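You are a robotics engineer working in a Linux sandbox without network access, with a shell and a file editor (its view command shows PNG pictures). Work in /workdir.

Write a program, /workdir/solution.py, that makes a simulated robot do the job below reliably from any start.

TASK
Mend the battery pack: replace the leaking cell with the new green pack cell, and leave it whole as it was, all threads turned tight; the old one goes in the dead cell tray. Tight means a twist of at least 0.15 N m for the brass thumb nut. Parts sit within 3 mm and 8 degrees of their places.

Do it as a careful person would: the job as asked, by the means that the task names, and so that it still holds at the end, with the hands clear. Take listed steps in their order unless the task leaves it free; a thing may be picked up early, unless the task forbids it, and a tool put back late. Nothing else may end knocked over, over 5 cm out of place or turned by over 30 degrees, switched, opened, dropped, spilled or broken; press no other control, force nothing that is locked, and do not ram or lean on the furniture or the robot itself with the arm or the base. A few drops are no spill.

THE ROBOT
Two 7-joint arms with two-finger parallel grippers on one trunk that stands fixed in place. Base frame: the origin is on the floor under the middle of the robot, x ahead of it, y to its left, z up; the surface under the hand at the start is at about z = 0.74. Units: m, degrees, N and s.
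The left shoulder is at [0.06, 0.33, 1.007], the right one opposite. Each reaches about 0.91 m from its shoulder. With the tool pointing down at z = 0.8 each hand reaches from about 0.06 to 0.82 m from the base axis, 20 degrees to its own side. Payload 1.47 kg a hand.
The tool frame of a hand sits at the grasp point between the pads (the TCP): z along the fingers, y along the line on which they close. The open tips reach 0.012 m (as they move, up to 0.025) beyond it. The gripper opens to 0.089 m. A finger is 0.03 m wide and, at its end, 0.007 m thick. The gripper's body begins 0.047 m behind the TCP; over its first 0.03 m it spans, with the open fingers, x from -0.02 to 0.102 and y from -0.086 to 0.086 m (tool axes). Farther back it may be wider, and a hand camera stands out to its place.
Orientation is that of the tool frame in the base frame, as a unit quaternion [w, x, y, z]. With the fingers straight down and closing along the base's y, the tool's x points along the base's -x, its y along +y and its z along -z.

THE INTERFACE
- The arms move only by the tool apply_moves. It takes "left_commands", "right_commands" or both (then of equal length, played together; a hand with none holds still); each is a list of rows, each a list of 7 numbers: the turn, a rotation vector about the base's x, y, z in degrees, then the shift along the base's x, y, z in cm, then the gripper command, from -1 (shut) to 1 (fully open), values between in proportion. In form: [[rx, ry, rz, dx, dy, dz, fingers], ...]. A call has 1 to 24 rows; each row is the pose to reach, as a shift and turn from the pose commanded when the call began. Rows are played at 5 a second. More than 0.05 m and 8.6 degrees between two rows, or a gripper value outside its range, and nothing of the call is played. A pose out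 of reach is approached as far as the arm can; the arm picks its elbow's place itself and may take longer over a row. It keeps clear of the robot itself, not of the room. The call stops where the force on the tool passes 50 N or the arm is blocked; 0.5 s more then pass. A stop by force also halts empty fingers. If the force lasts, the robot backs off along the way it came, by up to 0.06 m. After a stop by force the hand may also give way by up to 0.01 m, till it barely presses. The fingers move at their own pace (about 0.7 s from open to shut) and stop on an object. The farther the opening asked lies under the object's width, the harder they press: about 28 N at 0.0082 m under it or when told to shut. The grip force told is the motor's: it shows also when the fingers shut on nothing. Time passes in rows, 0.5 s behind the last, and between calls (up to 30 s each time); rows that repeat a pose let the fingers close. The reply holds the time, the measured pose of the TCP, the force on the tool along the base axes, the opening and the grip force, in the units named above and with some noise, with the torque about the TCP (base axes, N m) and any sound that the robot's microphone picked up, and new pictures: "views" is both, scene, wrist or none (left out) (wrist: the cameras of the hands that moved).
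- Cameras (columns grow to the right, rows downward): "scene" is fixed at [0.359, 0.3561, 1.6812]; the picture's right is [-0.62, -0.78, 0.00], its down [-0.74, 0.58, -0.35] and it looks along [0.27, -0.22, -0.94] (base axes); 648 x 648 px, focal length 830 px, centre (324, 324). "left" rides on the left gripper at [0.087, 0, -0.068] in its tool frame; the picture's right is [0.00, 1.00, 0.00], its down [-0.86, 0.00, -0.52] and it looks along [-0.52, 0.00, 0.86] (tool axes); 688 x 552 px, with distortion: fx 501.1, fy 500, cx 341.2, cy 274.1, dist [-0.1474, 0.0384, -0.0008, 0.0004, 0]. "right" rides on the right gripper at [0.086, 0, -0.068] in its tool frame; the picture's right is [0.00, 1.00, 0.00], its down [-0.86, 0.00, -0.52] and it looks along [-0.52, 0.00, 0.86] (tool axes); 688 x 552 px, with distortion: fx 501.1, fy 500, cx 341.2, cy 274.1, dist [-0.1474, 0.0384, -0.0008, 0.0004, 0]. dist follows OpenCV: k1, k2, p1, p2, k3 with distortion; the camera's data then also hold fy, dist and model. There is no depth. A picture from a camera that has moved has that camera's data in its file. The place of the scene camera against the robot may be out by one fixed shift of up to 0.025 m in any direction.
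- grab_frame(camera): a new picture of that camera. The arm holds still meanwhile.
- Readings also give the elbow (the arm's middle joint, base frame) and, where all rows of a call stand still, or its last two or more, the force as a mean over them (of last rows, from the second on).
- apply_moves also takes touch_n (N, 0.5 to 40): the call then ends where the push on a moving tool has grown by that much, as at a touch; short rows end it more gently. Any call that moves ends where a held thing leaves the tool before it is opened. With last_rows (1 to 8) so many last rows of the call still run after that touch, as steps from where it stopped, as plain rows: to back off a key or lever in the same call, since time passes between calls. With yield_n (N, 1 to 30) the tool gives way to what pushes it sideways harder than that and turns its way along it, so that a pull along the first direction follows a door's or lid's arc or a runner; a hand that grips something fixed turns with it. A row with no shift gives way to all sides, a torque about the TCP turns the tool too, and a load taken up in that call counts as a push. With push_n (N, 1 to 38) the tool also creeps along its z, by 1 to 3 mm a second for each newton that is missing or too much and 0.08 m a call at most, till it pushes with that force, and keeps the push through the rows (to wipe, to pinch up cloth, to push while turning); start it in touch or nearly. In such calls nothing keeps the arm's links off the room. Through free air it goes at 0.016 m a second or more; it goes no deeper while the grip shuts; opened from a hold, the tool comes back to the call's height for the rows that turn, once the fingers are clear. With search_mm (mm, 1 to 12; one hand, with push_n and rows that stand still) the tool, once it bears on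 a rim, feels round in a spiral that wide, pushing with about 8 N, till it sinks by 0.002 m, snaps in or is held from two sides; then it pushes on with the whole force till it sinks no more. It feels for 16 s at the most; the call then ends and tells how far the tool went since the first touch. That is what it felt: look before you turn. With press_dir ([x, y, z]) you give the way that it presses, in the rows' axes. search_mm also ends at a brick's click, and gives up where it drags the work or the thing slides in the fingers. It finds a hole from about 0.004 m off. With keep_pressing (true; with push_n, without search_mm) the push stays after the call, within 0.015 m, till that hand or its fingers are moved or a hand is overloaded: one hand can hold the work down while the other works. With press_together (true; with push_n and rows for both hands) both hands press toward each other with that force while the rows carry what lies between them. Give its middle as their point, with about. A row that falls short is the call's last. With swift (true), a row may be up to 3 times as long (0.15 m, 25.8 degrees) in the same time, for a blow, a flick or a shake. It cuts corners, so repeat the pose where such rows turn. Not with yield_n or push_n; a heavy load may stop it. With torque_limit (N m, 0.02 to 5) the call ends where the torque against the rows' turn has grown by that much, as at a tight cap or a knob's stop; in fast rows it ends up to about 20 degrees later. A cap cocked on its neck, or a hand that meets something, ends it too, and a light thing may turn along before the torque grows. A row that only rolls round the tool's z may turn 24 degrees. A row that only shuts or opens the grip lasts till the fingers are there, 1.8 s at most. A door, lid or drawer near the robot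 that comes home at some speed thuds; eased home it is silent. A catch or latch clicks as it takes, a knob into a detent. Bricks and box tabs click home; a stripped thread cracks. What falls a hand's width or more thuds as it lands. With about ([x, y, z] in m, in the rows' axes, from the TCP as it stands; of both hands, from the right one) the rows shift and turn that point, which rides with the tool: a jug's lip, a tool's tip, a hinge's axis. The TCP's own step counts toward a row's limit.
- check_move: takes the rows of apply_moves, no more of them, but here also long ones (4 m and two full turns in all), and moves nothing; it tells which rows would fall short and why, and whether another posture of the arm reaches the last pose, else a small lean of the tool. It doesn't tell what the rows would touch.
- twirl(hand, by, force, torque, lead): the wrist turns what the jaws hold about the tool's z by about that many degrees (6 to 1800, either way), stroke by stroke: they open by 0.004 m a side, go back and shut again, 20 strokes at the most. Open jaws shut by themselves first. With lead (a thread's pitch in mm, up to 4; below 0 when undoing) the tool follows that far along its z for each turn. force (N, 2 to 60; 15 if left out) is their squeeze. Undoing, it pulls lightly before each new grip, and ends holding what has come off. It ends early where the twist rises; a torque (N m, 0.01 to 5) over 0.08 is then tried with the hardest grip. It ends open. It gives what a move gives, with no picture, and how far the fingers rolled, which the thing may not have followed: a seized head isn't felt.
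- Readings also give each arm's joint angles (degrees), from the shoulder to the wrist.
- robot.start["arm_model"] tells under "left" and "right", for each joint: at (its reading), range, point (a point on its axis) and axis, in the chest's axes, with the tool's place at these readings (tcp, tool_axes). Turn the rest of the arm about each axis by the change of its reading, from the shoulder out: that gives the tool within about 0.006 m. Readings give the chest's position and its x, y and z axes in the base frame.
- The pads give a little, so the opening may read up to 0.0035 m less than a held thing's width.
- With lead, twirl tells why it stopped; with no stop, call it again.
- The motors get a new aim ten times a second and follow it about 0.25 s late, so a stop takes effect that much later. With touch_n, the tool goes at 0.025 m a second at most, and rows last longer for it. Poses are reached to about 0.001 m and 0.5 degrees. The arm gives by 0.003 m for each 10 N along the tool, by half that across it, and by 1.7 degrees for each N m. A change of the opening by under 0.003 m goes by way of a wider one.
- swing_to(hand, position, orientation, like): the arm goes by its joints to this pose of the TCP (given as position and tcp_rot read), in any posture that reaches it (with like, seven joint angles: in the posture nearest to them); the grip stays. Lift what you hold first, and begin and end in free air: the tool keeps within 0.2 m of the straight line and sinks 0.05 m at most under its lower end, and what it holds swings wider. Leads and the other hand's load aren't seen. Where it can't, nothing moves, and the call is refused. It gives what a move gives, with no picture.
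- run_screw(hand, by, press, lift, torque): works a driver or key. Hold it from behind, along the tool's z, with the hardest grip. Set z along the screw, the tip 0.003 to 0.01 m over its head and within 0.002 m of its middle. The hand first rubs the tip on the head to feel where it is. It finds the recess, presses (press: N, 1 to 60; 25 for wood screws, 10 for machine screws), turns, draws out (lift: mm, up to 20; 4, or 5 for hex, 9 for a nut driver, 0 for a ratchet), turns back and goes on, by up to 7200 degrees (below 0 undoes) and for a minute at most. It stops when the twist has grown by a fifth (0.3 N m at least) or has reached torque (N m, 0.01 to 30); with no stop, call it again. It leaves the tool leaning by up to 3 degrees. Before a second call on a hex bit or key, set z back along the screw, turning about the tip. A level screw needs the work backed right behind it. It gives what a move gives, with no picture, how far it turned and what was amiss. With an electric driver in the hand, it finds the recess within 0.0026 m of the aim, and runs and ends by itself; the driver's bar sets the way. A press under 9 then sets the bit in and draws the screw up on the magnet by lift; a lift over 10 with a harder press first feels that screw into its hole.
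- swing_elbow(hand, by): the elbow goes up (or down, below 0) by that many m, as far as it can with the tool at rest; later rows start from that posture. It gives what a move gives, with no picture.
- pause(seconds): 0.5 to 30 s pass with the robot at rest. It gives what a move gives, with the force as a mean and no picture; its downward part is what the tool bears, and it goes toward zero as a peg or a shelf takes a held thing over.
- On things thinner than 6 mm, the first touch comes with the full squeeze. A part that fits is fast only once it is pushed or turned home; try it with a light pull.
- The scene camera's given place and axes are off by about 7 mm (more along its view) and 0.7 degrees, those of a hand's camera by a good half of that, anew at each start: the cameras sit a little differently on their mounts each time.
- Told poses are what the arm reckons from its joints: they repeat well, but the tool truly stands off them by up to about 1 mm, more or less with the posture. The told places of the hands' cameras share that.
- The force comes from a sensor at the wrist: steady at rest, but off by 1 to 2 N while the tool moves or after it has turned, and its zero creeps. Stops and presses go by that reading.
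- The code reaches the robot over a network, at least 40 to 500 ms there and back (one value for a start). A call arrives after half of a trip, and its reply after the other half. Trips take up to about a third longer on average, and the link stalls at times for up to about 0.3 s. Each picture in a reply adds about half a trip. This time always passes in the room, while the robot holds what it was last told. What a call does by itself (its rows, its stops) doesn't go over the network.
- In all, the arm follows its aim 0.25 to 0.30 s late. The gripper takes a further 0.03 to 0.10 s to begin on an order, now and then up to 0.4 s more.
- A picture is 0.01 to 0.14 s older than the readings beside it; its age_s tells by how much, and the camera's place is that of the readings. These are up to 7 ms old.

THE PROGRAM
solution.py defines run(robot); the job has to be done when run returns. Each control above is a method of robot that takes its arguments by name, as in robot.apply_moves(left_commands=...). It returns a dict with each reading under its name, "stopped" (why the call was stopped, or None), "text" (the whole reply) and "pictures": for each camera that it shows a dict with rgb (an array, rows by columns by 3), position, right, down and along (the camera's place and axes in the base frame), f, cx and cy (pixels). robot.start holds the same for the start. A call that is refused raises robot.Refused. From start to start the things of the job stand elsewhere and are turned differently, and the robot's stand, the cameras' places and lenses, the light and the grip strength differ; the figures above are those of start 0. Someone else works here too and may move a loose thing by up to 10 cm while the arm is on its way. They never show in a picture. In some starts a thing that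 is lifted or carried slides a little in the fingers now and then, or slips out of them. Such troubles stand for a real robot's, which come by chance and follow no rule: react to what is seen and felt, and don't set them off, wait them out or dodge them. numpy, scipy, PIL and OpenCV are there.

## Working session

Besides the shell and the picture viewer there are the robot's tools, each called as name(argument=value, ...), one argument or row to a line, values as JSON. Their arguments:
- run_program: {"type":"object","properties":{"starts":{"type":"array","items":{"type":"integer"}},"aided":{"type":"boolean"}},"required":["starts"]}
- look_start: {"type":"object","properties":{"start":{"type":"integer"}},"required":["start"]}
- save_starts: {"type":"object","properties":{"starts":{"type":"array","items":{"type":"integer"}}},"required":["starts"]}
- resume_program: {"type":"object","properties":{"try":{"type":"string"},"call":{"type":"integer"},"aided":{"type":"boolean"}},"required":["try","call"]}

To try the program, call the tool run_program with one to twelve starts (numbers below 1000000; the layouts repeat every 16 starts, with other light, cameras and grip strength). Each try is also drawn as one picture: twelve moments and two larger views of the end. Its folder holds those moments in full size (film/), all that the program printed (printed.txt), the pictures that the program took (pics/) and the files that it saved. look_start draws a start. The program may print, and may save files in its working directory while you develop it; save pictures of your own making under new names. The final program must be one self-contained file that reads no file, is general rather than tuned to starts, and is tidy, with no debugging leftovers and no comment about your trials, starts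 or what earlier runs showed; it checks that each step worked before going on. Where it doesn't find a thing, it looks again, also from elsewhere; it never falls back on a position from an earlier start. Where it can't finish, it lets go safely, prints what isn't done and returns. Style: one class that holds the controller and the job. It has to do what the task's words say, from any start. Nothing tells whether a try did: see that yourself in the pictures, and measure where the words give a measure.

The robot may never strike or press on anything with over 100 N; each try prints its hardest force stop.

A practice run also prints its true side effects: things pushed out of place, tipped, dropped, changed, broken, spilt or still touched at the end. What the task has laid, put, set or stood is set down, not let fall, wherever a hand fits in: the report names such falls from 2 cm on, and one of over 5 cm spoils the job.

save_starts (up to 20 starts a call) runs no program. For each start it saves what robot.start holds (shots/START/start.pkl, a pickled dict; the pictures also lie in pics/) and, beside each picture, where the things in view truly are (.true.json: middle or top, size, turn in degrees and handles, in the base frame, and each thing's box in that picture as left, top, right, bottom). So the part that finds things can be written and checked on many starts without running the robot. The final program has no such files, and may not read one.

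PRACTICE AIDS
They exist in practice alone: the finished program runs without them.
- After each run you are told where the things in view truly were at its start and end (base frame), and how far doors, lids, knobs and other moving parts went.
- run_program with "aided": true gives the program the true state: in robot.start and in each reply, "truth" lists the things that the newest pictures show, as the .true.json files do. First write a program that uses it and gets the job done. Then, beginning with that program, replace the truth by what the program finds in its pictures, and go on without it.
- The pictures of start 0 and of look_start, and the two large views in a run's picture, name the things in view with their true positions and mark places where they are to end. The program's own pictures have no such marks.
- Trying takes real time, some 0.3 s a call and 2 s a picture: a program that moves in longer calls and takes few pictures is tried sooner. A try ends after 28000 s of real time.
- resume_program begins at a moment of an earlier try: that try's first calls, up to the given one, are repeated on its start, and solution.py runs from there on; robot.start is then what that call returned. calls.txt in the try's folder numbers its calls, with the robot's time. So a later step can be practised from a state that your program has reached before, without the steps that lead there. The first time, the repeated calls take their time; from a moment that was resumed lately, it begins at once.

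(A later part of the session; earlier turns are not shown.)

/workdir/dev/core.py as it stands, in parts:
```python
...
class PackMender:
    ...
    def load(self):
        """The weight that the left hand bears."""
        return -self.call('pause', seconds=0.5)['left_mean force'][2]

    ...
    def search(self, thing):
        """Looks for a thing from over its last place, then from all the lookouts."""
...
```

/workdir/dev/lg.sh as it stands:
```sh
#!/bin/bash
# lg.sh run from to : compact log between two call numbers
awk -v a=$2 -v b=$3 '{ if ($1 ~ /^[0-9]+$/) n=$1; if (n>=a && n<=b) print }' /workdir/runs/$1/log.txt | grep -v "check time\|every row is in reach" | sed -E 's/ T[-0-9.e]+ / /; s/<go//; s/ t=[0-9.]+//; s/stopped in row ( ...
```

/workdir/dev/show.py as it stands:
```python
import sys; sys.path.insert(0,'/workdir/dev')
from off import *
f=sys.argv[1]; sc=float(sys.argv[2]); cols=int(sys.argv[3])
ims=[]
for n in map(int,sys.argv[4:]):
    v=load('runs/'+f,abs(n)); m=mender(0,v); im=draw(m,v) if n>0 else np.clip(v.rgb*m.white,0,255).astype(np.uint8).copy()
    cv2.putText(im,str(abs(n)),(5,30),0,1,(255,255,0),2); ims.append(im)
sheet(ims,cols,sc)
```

View /workdir/tmp/v.png

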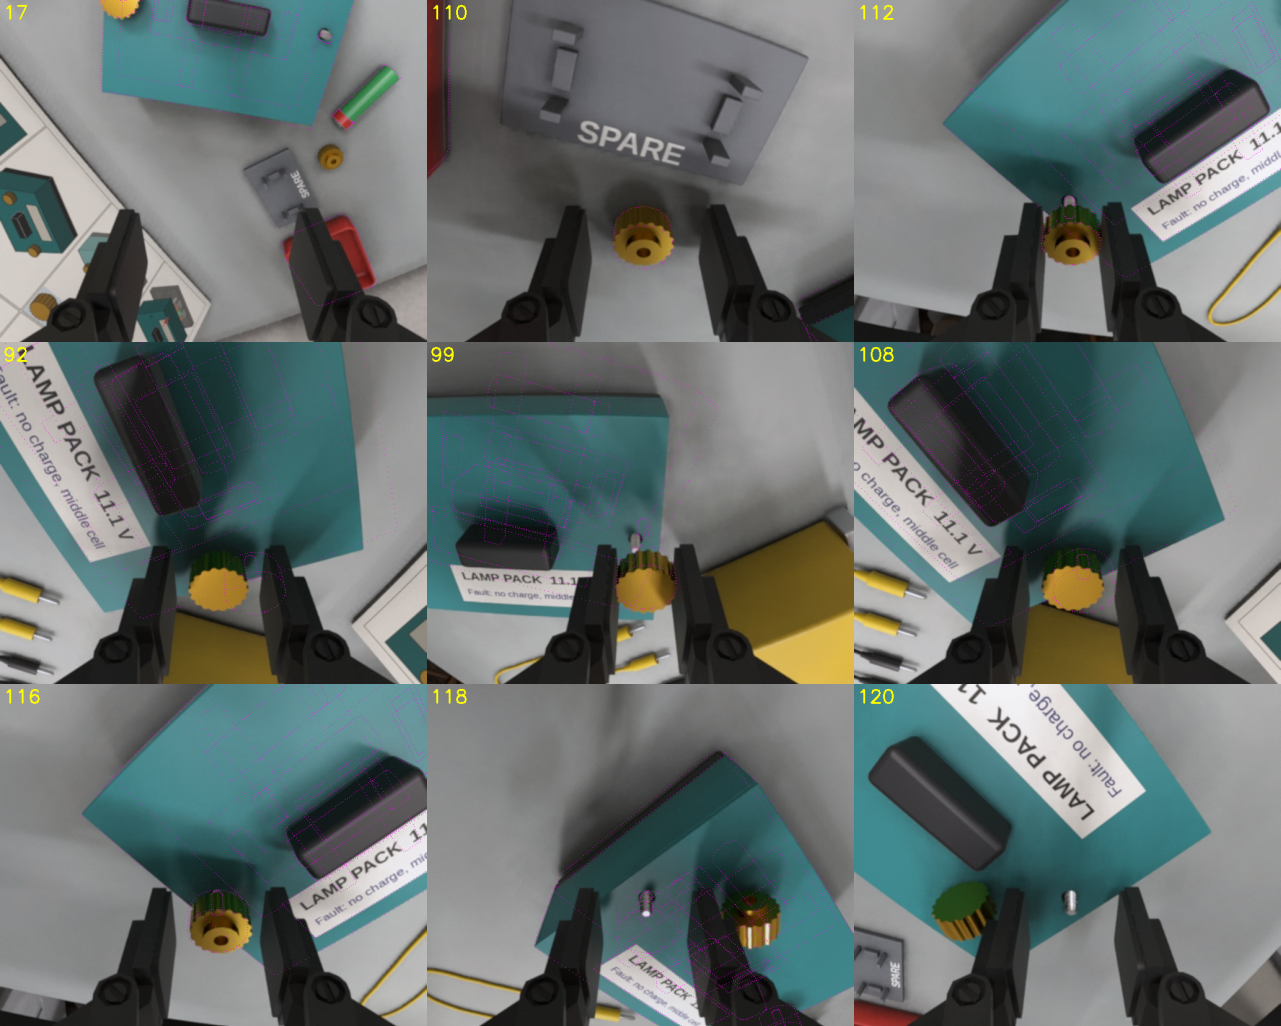

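```bash
cd /workdir; grep -A14 "lift_off<remove<take_off" runs/023_start10/log.txt | awk '/^1(7[7-9]|8[0-9]|9[0-9]) /' | sort -un | sed -E 's/ T[-0-9.e]+ / /; s/<go//; s/ sw.*j[-0-9,]*//' | cut -c1-200; dev/lg.sh 023_start10 183 206 130 | grep "fit\|VIEW" | head -20; echo; grep "(hand)" runs/023_start3/log.txt | awk '{$1="";print}' | sed -E 's/\[0\.[0-9]+ 0\.[0-9]+ 0\.[0-9]+ \|[^]]*\] //; s/\(hand\)//; s/seen [0-9.]+ //' | cut -c1-85 | head -42
```

```text
178 t=358.0 load<lift_off<remove<take_off pause[0.5] l[0.6279 0.2055 0.8302 | -104.2 -0.3 -0.2] F[-0.1, 0.3, 0.4] w0.016
179 t=362.1 feel<lift_off<remove<take_off [17, 20] l[0.6272 0.2062 0.8497 | -104.2 -0.3 -0.2] F[0.0, -0.1, -1.3] w0.016
180 t=363.3 load<lift_off<remove<take_off pause[0.5] l[0.6272 0.2063 0.8496 | -104.2 -0.3 -0.2] F[0.0, -0.1, -1.3] w0.016
181 t=365.7 move<lift_off<remove<take_off [6] l[0.6273 0.2060 0.9085 | -104.2 -0.3 -0.2] F[0.0, -0.2, -0.2] w0.0 STOP stopped in row 6 (left hand): the held thing left the tool; the commanded pose is 
182 t=367.1 fingers<recover<recover [2] l[0.6273 0.2059 0.9085 | -104.2 -0.3 -0.2] F[0.2, -0.2, -0.1] w0.0041
183 t=368.2 move<recover<recover [2] l[0.6273 0.2059 0.9085 | -104.2 -0.3 -0.2] F[0.2, -0.1, -0.1] w0.0041
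184 t=369.7 fingers<search<recover<recover [2] l[0.6273 0.2059 0.9085 | -104.2 -0.3 -0.2] F[0.1, -0.1, -0.1] w0.0597
185 t=373.3 move<travel<search<recover [12] l[0.6468 0.2066 0.9404 | -179.8 0.1 -0.2] F[-0.1, -0.4, -0.4] w0.0597
186 VIEW 19 search<recover<recover
187 t=375.8 move<travel<search<recover [4] l[0.6634 0.2160 0.9904 | -165.3 -0.0 0.1] F[0.0, -0.3, -0.2] w0.0597
188 VIEW 20 search<recover<recover
186 VIEW 19 search<recover<recover
   fit cover(None) v[19] [0.6034 0.2027 0.7406 | 75.5 0.0 0.0] sup 0.19 seen 0.85 
   fit cover(None) v[19] [0.6163 0.2079 0.7406 | 165.6 0.0 0.0] sup 0.20 seen 0.93 
   fit cover(None) v[19] [0.6030 0.2018 0.7406 | -104.3 0.0 0.0] sup 0.25 seen 0.91 
   fit cover(None) v[19] [0.6161 0.2069 0.7406 | -14.5 0.0 0.0] sup 0.20 seen 0.93 
188 VIEW 20 search<recover<recover
   fit cover(None) v[20] [0.6085 0.1969 0.7406 | 75.6 0.0 0.0] sup 0.19 seen 0.90 
   fit cover(None) v[20] [0.6119 0.1915 0.7406 | 165.4 0.0 0.0] sup 0.19 seen 0.97 
   fit cover(None) v[20] [0.6088 0.1976 0.7406 | -104.2 0.0 0.0] sup 0.23 seen 0.96 
   fit cover(None) v[20] [0.6117 0.1912 0.7406 | -14.6 0.0 0.0] sup 0.17 seen 0.96 
191 VIEW 21 search<recover<recover
   fit cover(None) v[21] [0.6241 0.2252 0.7406 | 71.7 0.0 0.0] sup 0.22 seen 0.93 
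   fit cover(None) v[21] [0.6299 0.2337 0.7406 | 165.5 0.0 0.0] sup 0.24 seen 0.89 
   fit cover(None) v[21] [0.6318 0.2223 0.7406 | -108.2 0.0 0.0] sup 0.16 seen 0.90 
   fit cover(None) v[21] [0.6301 0.2346 0.7406 | -14.6 0.0 0.0] sup 0.25 seen 0.87 
193 VIEW 22 search<recover<recover
   fit cover(None) v[22] [0.6167 0.2136 0.7406 | 75.1 0.0 0.0] sup 0.34 seen 0.91 
   fit cover(None) v[22] [0.6097 0.2043 0.7406 | 165.6 0.0 0.0] sup 0.22 seen 0.83 
   fit cover(None) v[22] [0.6169 0.2133 0.7406 | -104.8 0.0 0.0] sup 0.43 seen 0.92 
   fit cover(None) v[22] [0.6095 0.2033 0.7406 | -14.7 0.0 0.0] sup 0.19 seen 0.82 

 thumb nut v[16] sup 0.76 d [-0.0003 -0.0002 -0.0010 | 0.0 -0.8 0.0]
 thumb nut v[20] sup 0.50 d [-0.0009 -0.0002 -0.0004 | -0.0 -0.5 0.0]
 cover v[23] sup 0.75 d [-0.0001 -0.0011 -0.0002 | -0.0 -0.0 0.2]
 board v[27] sup 0.94 d [-0.0004 -0.0007 0.0005 | 0.1 0.1 0.1]
 clamp bar v[30] sup 0.99 d [0.0011 0.0002 0.0011 | -0.1 -0.6 -0.0]
 clamp bar v[33] sup 0.89 d [0.0012 -0.0000 0.0022 | -0.0 -0.6 -0.0]
 new cell v[47] sup 0.72 d [0.0017 0.0004 0.0004 | -0.0 -0.6 -0.1]
 new cell v[48] sup 0.35 d [-0.0002 0.0003 0.0005 | 0.1 -0.5 -0.1]
 clamp bar v[51] sup 0.83 d [-0.0014 0.0001 0.0011 | -0.1 -0.7 -0.0]
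 clamp bar v[52] sup 1.00 d [0.0004 0.0001 0.0001 | -0.0 0.1 -0.0]
 clamp bar v[55] sup 1.00 d [-0.0000 0.0000 0.0006 | -0.1 -0.5 0.0]
 clamp bar v[56] sup 1.00 d [0.0000 0.0003 0.0004 | -0.0 -0.2 -0.0]
 board v[59] sup 0.95 d [-0.0015 -0.0007 -0.0036 | 0.1 1.6 0.1]
 board v[60] sup 0.94 d [0.0002 -0.0002 0.0003 | -0.1 -0.1 0.0]
 cover v[64] sup 0.61 d [0.0034 -0.0009 -0.0002 | 0.1 -0.1 0.1]
 cover v[65] sup 0.62 d [-0.0002 0.0001 0.0001 | -0.0 0.2 -0.1]
 cover v[66] sup 0.64 d [0.0001 -0.0003 0.0002 | -0.1 -0.1 -0.1]
 cover v[67] sup 0.63 d [0.0004 0.0003 -0.0001 | -0.0 -0.0 -0.1]
 cover v[68] sup 0.62 d [-0.0003 -0.0003 -0.0002 | 0.1 0.0 -0.0]
 cover v[69] sup 0.64 d [-0.0002 0.0002 -0.0001 | -0.1 -0.1 0.0]
 cover v[70] sup 0.61 d [0.0002 -0.0003 -0.0000 | 0.0 0.1 0.0]
 cover v[71] sup 0.64 d [-0.0002 0.0001 0.0004 | -0.0 -0.0 0.0]
 cover v[72] sup 0.61 d [-0.0003 0.0002 -0.0002 | 0.1 0.2 -0.0]
 cover v[73] sup 0.61 d [0.0003 -0.0003 0.0001 | -0.0 -0.1 0.0]
 cover v[74] sup 0.62 d [0.0002 -0.0000 -0.0003 | -0.0 -0.0 -0.0]
 cover v[75] sup 0.62 d [-0.0002 0.0003 0.0001 | -0.0 -0.0 -0.1]
 cover v[76] sup 0.62 d [-0.0004 -0.0002 0.0000 | -0.0 0.1 -0.0]
 cover v[80] sup 0.62 d [0.0028 -0.0008 -0.0001 | 0.1 0.0 0.1]
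 cover v[81] sup 0.65 d [0.0000 -0.0003 0.0002 | -0.1 -0.1 -0.1]
 cover v[82] sup 0.61 d [-0.0001 -0.0001 -0.0004 | 0.1 0.0 0.0]
 cover v[83] sup 0.63 d [-0.0001 0.0001 0.0001 | -0.0 0.1 -0.1]
 cover v[84] sup 0.64 d [-0.0000 0.0000 0.0001 | 0.0 -0.1 0.0]
 cover v[85] sup 0.62 d [0.0003 0.0000 0.0003 | -0.0 0.0 -0.0]
 thumb nut v[88] sup 0.70 d [0.0003 -0.0002 -0.0004 | 0.0 -0.7 0.0]
 thumb nut v[89] sup 0.76 d [0.0001 -0.0000 -0.0002 | 0.0 -0.6 -0.0]
 thumb nut v[96] sup 0.16 d [-0.0019 0.0000 0.0004 | -0.0 -0.4 -0.0]
 thumb nut v[99] sup 0.68 d [-0.0023 0.0001 -0.0001 | 0.0 0.6 -0.0]
 thumb nut v[100] sup 0.72 d [-0.0001 0.0001 -0.0005 | 0.0 -0.3 -0.0]
 thumb nut v[104] sup 0.83 d [-0.0018 0.0000 -0.0004 | 0.0 1.2 -0.0]
 thumb nut v[105] sup 0.71 d [-0.0003 0.0001 -0.0004 | 0.0 0.9 -0.0]
 thumb nut v[111] sup 0.65 d [0.0015 0.0001 -0.0020 | 0.0 0.5 -0.0]
 thumb nut v[112] sup 0.60 d [0.0008 0.0002 -0.0008 | 0.0 -0.4 -0.0]
```

```bash
cd /workdir; cat > dev/err.py <<'E'
"""err.py run [regex]: error of the logged fits against the truth (thing axes, mm)."""
import sys,re,pickle,numpy as np
run=sys.argv[1]; pat=sys.argv[2] if len(sys.argv)>2 else ''
N={'pack':('battery pack base',0.036),'cover':('battery pack cover',0.033),'thumb nut':('brass thumb nut',0.0076),'board':('protection board',0.0103),'clamp bar':('cell clamp bar',0.005),'new cell':('green pack cell',0.0092),'leaking cell':('leaking cell',0.0092),'dead cell tray':('dead cell tray',0.0125)}
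out=[]
for line in open(f'/workdir/runs/{run}/log.txt'):
    g=re.search(r'fit (.*)\((\w+)\) v\[(\d+)\] \[([-\d. ]+)\|([-\d. ]+)\] sup ([\d.]+)',line)
    if not g or not re.search(pat,line) or float(g[6])<0.3: continue
    v=pickle.load(open(f'/workdir/runs/{run}/v/{int(g[3]):03d}.pkl','rb'))
    p=np.array(list(map(float,g[4].split()))); yaw=float(g[5].split()[0]); name,h=N[g[1]]
    c=[t for t in v['truth'] or [] if t['name']==name and 'centre' in t]
    if not c: continue
    t=min(c,key=lambda t:np.linalg.norm(np.array(t['centre'])[:2]-p[:2])); e=(p+[0,0,h]-t['centre'])*1000
    a=np.radians(yaw); ex,ey=e[0]*np.cos(a)+e[1]*np.sin(a),-e[0]*np.sin(a)+e[1]*np.cos(a)
    out.append(f"v{g[3]} {g[1][:5]}{g[2][0]} {ex:.1f},{ey:.1f},{e[2]:.1f},{(yaw-t['yaw']+90)%180-90:.0f}° s{g[6]}")
print(' | '.join(out))
E
python dev/err.py 023_start3 'cover|\[(5[7-9]|6[0-3]|7[7-9])\]'; echo; python dev/err.py 023_start6 'hand|cover'; echo;  dev/lg.sh 023_start3 497 512 130 | grep -v "VIEW\|fit" | sed 's/ sw.*j[-0-9,]*//'; python dev/show.py 023_start3 0.62 3 61 64 65 62 63 77
```

```text
v23 coverh -1.1,-1.1,0.6,0° s0.75 | v57 boardt 0.7,-1.4,0.5,0° s0.92 | v58 boardt 1.1,-1.0,0.5,0° s0.93 | v59 boardh -1.1,-0.4,0.5,-0° s0.95 | v59 packt 0.2,-0.8,0.5,-0° s0.70 | v60 boardh -0.3,-0.8,0.7,0° s0.94 | v60 packt 0.2,-0.7,0.5,-0° s0.55 | v61 packt 0.2,-0.7,0.5,-0° s0.84 | v62 covert -0.1,-1.1,0.5,0° s0.80 | v63 covert 0.2,-1.0,0.5,0° s0.71 | v64 coverh 3.8,-1.2,0.3,-0° s0.61 | v65 coverh 3.4,-1.4,0.3,0° s0.62 | v66 coverh 3.7,-1.3,0.7,0° s0.64 | v67 coverh 4.5,-0.8,0.6,0° s0.63 | v68 coverh 4.3,-0.6,0.1,-0° s0.62 | v69 coverh 3.4,-0.7,0.4,0° s0.64 | v70 coverh 3.6,-0.8,0.7,0° s0.61 | v71 coverh 3.8,-1.6,0.7,0° s0.64 | v72 coverh 3.4,-0.6,0.1,0° s0.61 | v73 coverh 4.2,-1.1,0.4,-0° s0.61 | v74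 coverh 3.8,-0.8,0.4,-0° s0.62 | v75 coverh 3.6,-0.6,0.3,0° s0.62 | v76 coverh 3.4,-0.7,0.4,0° s0.62 | v77 packt 0.5,-1.0,0.5,-0° s0.74 | v78 covert 0.9,-1.3,0.5,0° s0.76 | v79 covert 0.7,-1.3,0.5,0° s0.72 | v80 coverh 4.2,-0.3,0.9,0° s0.62 | v81 coverh 3.5,-0.9,0.6,-0° s0.65 | v82 coverh 3.3,-0.8,0.6,0° s0.61 | v83 coverh 3.0,-1.1,0.2,0° s0.63 | v84 coverh 3.4,-1.2,0.4,-0° s0.64 | v85 coverh 3.7,-0.1,0.8,0° s0.62

v13 thumbh -1.3,-0.0,0.6,-84° s0.54 | v16 thumbh 1.7,-0.0,2.4,7° s0.44 | v19 coverh 3.3,0.3,0.2,0° s0.58 | v23 boardh 1.9,0.2,0.1,0° s0.93 | v26 clamph 0.9,-1.4,0.9,-90° s1.00 | v29 clamph 0.7,-1.4,0.9,90° s0.85 | v37 new ch -3.0,-0.4,1.0,-1° s0.52 | v38 new ch -1.1,-0.6,0.8,0° s0.32 | v44 clamph 0.9,-1.1,0.9,-90° s0.88 | v45 clamph 0.3,-0.6,1.8,-90° s1.00 | v48 clamph 0.6,-1.2,0.7,-90° s1.00 | v49 clamph 0.2,-1.3,1.1,90° s1.00 | v52 boardh 1.3,1.0,0.4,-1° s0.91 | v53 boardh 2.1,0.7,0.4,0° s0.92 | v55 covert 1.8,0.2,0.5,-0° s0.76 | v56 covert 1.7,0.6,0.5,-0° s0.71 | v57 coverh 1.3,0.3,13.0,0° s0.38 | v58 coverh 3.7,0.5,12.1,-0° s0.44 | v59 coverh 3.2,0.5,5.3,-0° s0.48 | v60 coverh -1.8,0.9,1.0,0° s0.86 | v63 thumbh -2.3,-0.4,-0.2,8° s0.54 | v64 thumbh -1.6,-0.3,-0.5,8° s0.49 | v65 thumbh -1.8,-0.6,0.1,8° s0.62 | v66 thumbh -1.4,-0.8,0.1,8° s0.63 | v67 thumbh -1.7,-0.6,0.4,8° s0.65 | v68 thumbh -1.4,-0.7,0.4,8° s0.56 | v69 thumbh -2.3,-1.3,-0.4,8° s0.66 | v70 thumbh -1.9,-1.3,0.5,8° s0.60 | v71 thumbh -2.1,-0.6,-0.2,8° s0.66 | v72 thumbh -2.0,-1.0,0.4,8° s0.61 | v73 thumbh -1.1,-1.1,0.1,8° s0.72 | v74 thumbh -1.2,-1.4,0.3,8° s0.59 | v80 thumbh -1.1,-0.0,0.3,-83° s0.52 | v81 thumbh -1.8,-0.5,0.6,-84° s0.51 | v82 thumbh -1.0,-0.4,-0.1,-83° s0.60 | v83 thumbh -0.7,-1.0,0.4,-84° s0.63 | v84 thumbh -1.1,-0.7,0.3,-83° s0.72 | v85 thumbh -0.8,-1.1,1.2,-83° s0.70 | v86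 thumbh -0.1,-1.4,1.0,-83° s0.64 | v87 thumbh -0.5,-0.9,1.4,-83° s0.61 | v88 thumbh -0.4,-0.9,1.1,-84° s0.69 | v89 thumbh -1.0,-1.0,0.9,-83° s0.66 | v90 thumbh -0.4,-1.0,0.6,-83° s0.81 | v91 thumbh -1.2,-1.6,1.1,-84° s0.78 | v98 thumbh -0.3,0.1,1.1,84° s0.46 | v101 thumbh -0.9,-0.8,0.9,54° s0.58 | v102 thumbh -1.0,-0.5,0.8,53° s0.62 | v103 thumbh -1.6,-0.8,0.5,54° s0.63 | v104 thumbh -1.7,-0.4,1.0,53° s0.58 | v105 thumbh -1.1,-0.6,0.8,53° s0.70 | v106 thumbh -0.8,-1.1,0.5,54° s0.70 | v107 thumbh -1.1,-1.0,0.2,53° s0.66 | v108 thumbh -1.4,-0.9,0.2,53° s0.60 | v109 thumbh -1.0,-0.8,0.1,54° s0.79 | v110 thumbh -1.1,-0.7,0.5,53° s0.67 | v111 thumbh -1.6,-0.9,-0.3,53° s0.74 | v112 thumbh -1.7,-1.2,0.4,54° s0.71

497 move<travel<seat<put_on [3] l[0.6337 0.0836 0.9076 | -40.4 -0.1 0.1] F[0.0, -0.8, -1.6] w0.016
499 move<settle<seat<put_on [2] l[0.6316 0.0865 0.9077 | -40.9 -0.1 -0.3] F[0.1, -0.6, -1.4] w0.016
500 move<creep<seat<put_on [13, 2.5] l[0.6322 0.0865 0.8485 | -40.9 0.4 -0.3] F[-0.1, 0.4, -1.2] w0.016
502 feel<seat<put_on [22, 5] l[0.6330 0.0862 0.8428 | -40.6 0.2 -0.2] F[-0.3, -0.1, 0.3] w0.016 STOP 
503 move<seat<put_on [10] l[0.6318 0.0868 0.9076 | -40.6 0.6 -0.1] F[-0.5, -0.3, -1.2] w0.016
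504 move<travel<seat<put_on [2] l[0.6321 0.0859 0.9077 | -40.6 0.1 -0.1] F[-0.1, -0.2, -1.1] w0.016
506 move<creep<seat<put_on [13, 2.5] l[0.6309 0.0868 0.8487 | -40.6 -0.3 0.2] F[0.1, 0.1, -1.0] w0.016
508 feel<seat<put_on [22, 5] l[0.6314 0.0864 0.8427 | -40.6 0.1 0.3] F[-0.1, 0.2, 0.0] w0.016 STOP r9
509 move<seat<put_on [10] l[0.6315 0.0866 0.9079 | -40.6 -0.0 0.3] F[-0.2, -0.2, -1.6] w0.016
510 move<travel<seat<put_on [2] l[0.6325 0.0857 0.9073 | -40.1 0.0 0.4] F[-0.2, -0.2, -1.3] w0.016
512 move<creep<seat<put_on [13, 2.5] l[0.6321 0.0851 0.8487 | -40.5 0.1 0.1] F[-0.2, -0.2, -0.6] w0.016
```

View /workdir/tmp/v.png

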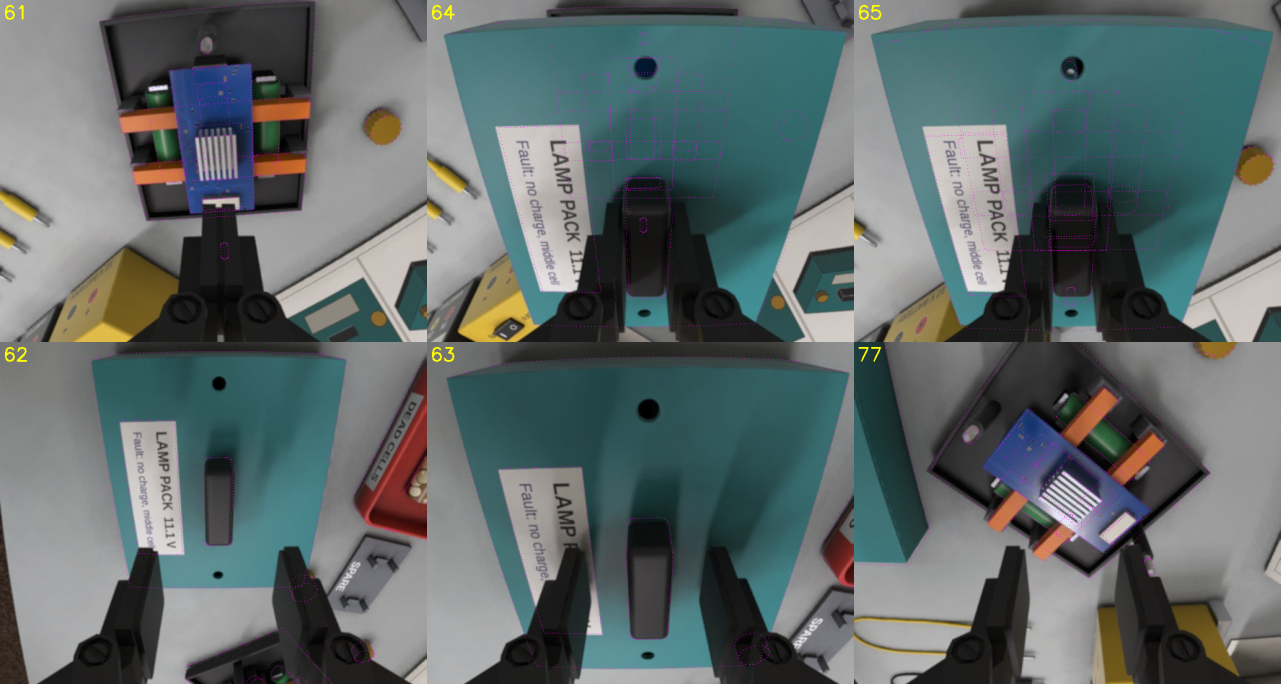

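```bash
cd /workdir; grep "VIEW" runs/023_start6/log.txt | awk '$3>=20 && $3<=56 {printf "%s:%s ", $3,substr($4,1,22)}'; python dev/show.py 023_start6 0.66 3 -26 -29 -31 -39 -42 -43 -45 -51 -52
```

```text
20:look<hold_down<remove< 21:look<reach_for<remove< 22:look<reach_for<remove< 23:park<take_off<go 24:look<reach_for<remove< 25:look<reach_for<remove< 26:park<take_off<go 27:look<reach_for<remove< 28:look<reach_for<remove< 29:park<take_off<go 30:inspect_cells<go 31:look<reach_for<remove< 32:look<reach_for<remove< 33:look<discard<go 34:in_tray<discard<go 35:look<reach_for<pick_up 36:look<reach_for<pick_up 37:aim<seat<put_on<go 38:aim<seat<put_on<go 39:look<reach_for<pick_up 40:look<reach_for<pick_up 41:search<recover<recover 42:look<reach_for<pick_up 43:look<reach_for<pick_up 44:aim<seat<put_on<go 45:aim<seat<put_on<go 46:look<reach_for<pick_up 47:look<reach_for<pick_up 48:aim<seat<put_on<go 49:aim<seat<put_on<go 50:look<reach_for<pick_up 51:look<reach_for<pick_up 52:aim<seat<put_on<go 53:aim<seat<put_on<go 54:look<put_on<go 55:look<reach_for<pick_up 56:look<reach_for<pick_up 
```

View /workdir/tmp/v.png

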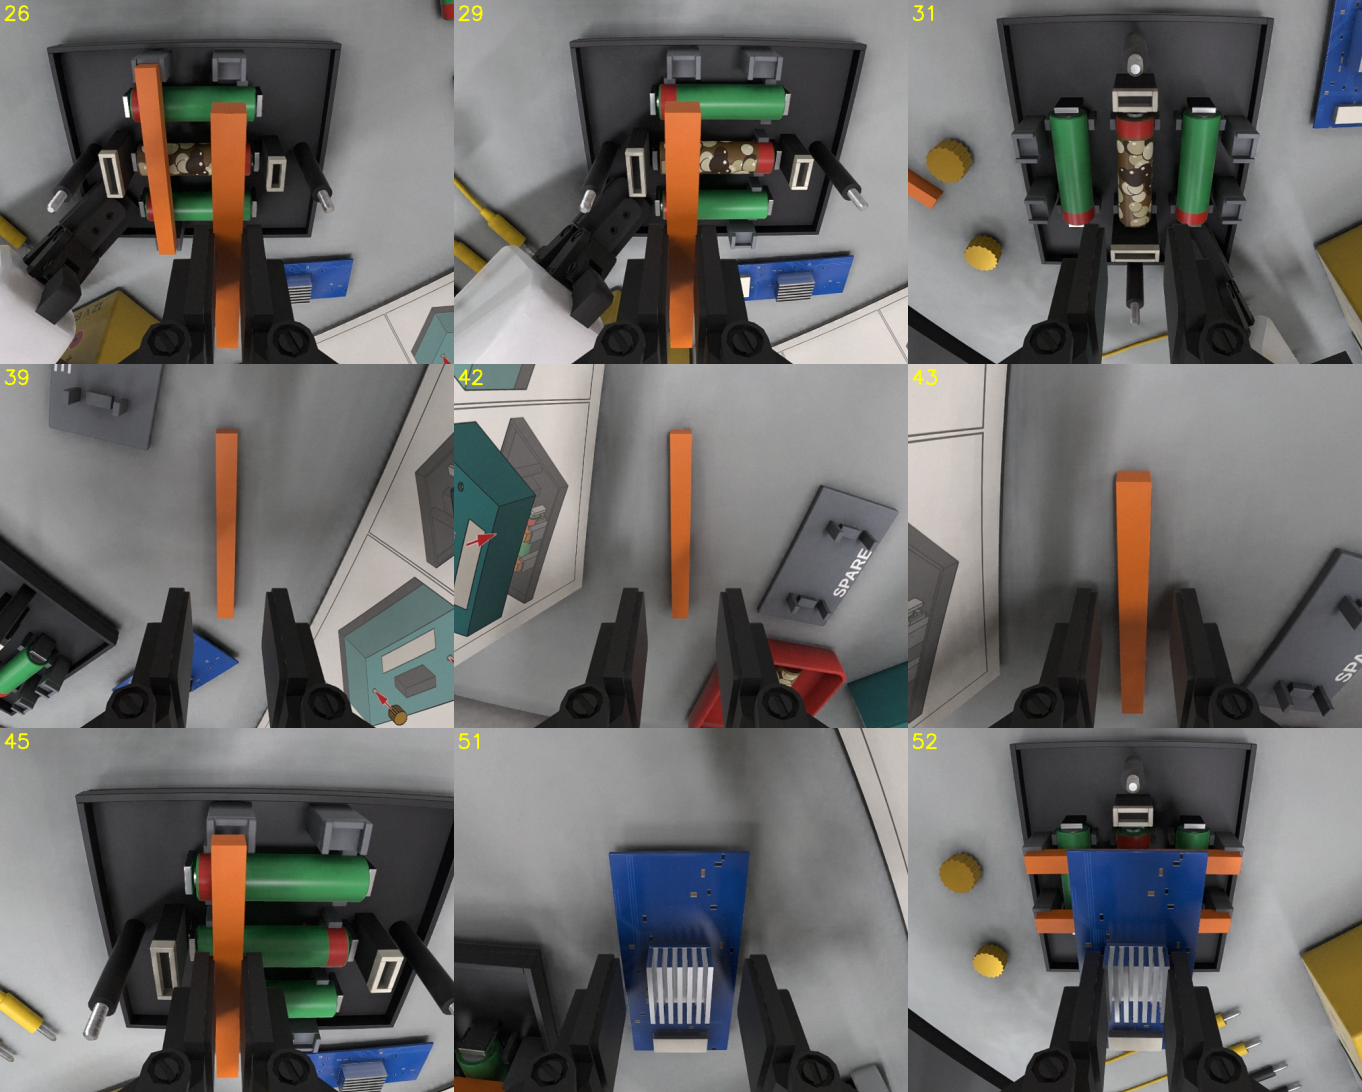

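```bash
cd /workdir; dev/lg.sh 023_start3 351 385 120 | grep "fit\|TROUB\|STEP" | cut -c1-100; dev/lg.sh 023_start6 368 385 120 | grep "fit\|TROUB\|STEP"| cut -c1-100; echo; dev/lg.sh 023_start6 508 615 200 | grep "feel\|twirl" | sed 's/ sw.*j[-0-9,]*//' | awk 'NR<10 || NR>18' | cut -c1-150; grep "twirl" runs/023_start6/log.txt | awk '{print $2}' | head -15 | tr '\n' ' '; python dev/show.py 023_start3 0.62 3 39 40 41 42 43 48
```

```text
   fit dead cell tray(table) v[38] [0.6554 0.3954 0.7405 | 90.0 0.0 0.0] sup 0.77 seen 1.00 d [0.000
== STEP 10 fit the new cell call 351
   fit new cell(table) v[39] [0.5590 0.2098 0.7402 | 20.6 -0.5 0.0] sup 0.85 seen 1.00 d [0.0006 0.0
   fit new cell(table) v[40] [0.5586 0.2094 0.7403 | 20.5 -0.1 0.0] sup 0.42 seen 1.00 d [-0.0005 -0
   fit new cell(table) v[40] [0.5479 0.2053 0.7405 | 20.0 -0.1 0.0] sup 0.12 seen 1.00 d [-0.0120 -0
   fit new cell(table) v[40] [0.5373 0.2016 0.7405 | -159.2 0.1 0.0] sup 0.14 seen 1.00 d [-0.0232 -
TROUBLE the new cell is not where it was
   fit new cell(table) v[41] [0.5592 0.2101 0.7404 | 20.5 -0.3 0.0] sup 0.82 seen 1.00 d [0.0003 0.0
   fit new cell(table) v[41] [0.5453 0.2049 0.7405 | -159.3 -0.1 0.0] sup 0.59 seen 1.00 d [-0.0145 
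   fit new cell(table) v[42] [0.5588 0.2099 0.7402 | 20.7 -0.5 -0.0] sup 0.86 seen 1.00 d [-0.0004 -
   fit new cell(table) v[43] [0.5586 0.2095 0.7403 | 20.5 -0.2 0.0] sup 0.40 seen 1.00 d [-0.0004 -0
   fit new cell(table) v[43] [0.5587 0.2095 0.7404 | 20.5 -0.2 0.0] sup 0.41 seen 1.00 d [-0.0003 -0
   fit new cell(table) v[43] [0.5374 0.2017 0.7405 | -159.3 0.1 0.0] sup 0.13 seen 1.00 d [-0.0229 -
TROUBLE the new cell is not where it was
   fit new cell(table) v[44] [0.5591 0.2099 0.7404 | 20.5 -0.3 0.0] sup 0.83 seen 1.00 d [0.0003 -0.
   fit new cell(table) v[44] [0.5452 0.2046 0.7405 | -159.1 -0.1 0.0] sup 0.58 seen 1.00 d [-0.0146 
   fit new cell(table) v[45] [0.5588 0.2097 0.7402 | 20.6 -0.5 -0.0] sup 0.88 seen 1.00 d [-0.0004 -
   fit new cell(table) v[46] [0.5584 0.2093 0.7401 | 20.5 -0.1 0.0] sup 0.45 seen 1.00 d [-0.0005 -0
== STEP 11 fit the clamp bar call 368
   fit clamp bar(table) v[39] [0.5891 0.3383 0.7406 | 104.8 -0.1 0.0] sup 1.00 seen 1.00 d [-0.0021 
   fit clamp bar(table) v[40] [0.5891 0.3383 0.7406 | 104.8 -0.1 0.0] sup 0.00 seen 1.00 d [-0.0000 
TROUBLE the clamp bar is not where it was
   fit clamp bar(table) v[41] [0.6033 0.4224 0.7405 | 105.3 0.0 0.0] sup 1.00 seen 0.89 d [0.0777 -0
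   fit clamp bar(table) v[41] [0.6033 0.4224 0.7405 | -74.7 -0.0 0.0] sup 1.00 seen 0.89 d [0.0777 -

536 feel<seat<put_on [16, 2.5] l[0.4078 0.1642 0.8406 | -165.2 1.0 0.0] F[-0.4, 0.0, 0.1] w0.0236 STOP r6 
543 feel<seat<put_on [16, 2.5] l[0.4081 0.1647 0.8404 | -165.2 1.0 0.0] F[-0.6, 0.4, -0.2] w0.0236 STOP r6 
552 feel<seat<put_on [16, 2.5] l[0.4077 0.1628 0.8408 | -165.1 1.4 -0.0] F[-0.2, 0.2, 0.6] w0.0236 STOP r6 
559 feel<seat<put_on [16, 2.5] l[0.4094 0.1655 0.8409 | -164.9 1.3 0.5] F[0.0, -0.4, -0.1] w0.0236 STOP r6 
567 feel<seat<put_on [16, 2.5] l[0.4094 0.1643 0.8408 | -164.9 1.3 -0.1] F[-0.1, -0.2, 0.0] w0.0236 STOP r6 
574 feel<seat<put_on [16, 2.5] l[0.4066 0.1658 0.8353 | -164.9 0.8 0.3] F[0.9, 0.2, -0.1] w0.0236 STOP r11
585 screw<put_on twirl['left', 180, 60, 0.22, 0.8] l[0.4069 0.1669 0.8348 | 105.1 0.2 -0.1] F[0.0, 0.2, 0.0] w0.0357
587 screw<put_on twirl['left', 180, 60, 0.22, 0.8] l[0.4069 0.1642 0.8346 | 105.1 -0.2 -0.1] F[0.0, 0.2, 0.1] w0.0357
589 screw<put_on twirl['left', 180, 60, 0.22, 0.8] l[0.4058 0.1679 0.8347 | 104.8 0.3 -0.0] F[0.0, 0.0, 0.0] w0.0357
609 screw<put_on twirl['left', 180, 60, 0.22, 0.8] l[0.3999 0.1706 0.8345 | -110.4 0.1 -0.1] F[-0.1, 0.0, -0.1] w0.0357 STOP the twist at the wrist ro
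614 feel<touch_top<touch_top<screw [19, 2.5] l[0.4012 0.1705 0.8411 | -110.4 0.1 -0.1] F[0.0, -0.2, 0.8] w0.0 STOP r14
t=1090.4 t=1101.3 t=1112.5 t=1124.0 t=1134.9 t=1146.3 t=1157.2 t=1168.3 t=1179.5 t=1190.8 t=1201.9 t=1213.5 t=1229.7 t=1354.3 t=1365.7 
```

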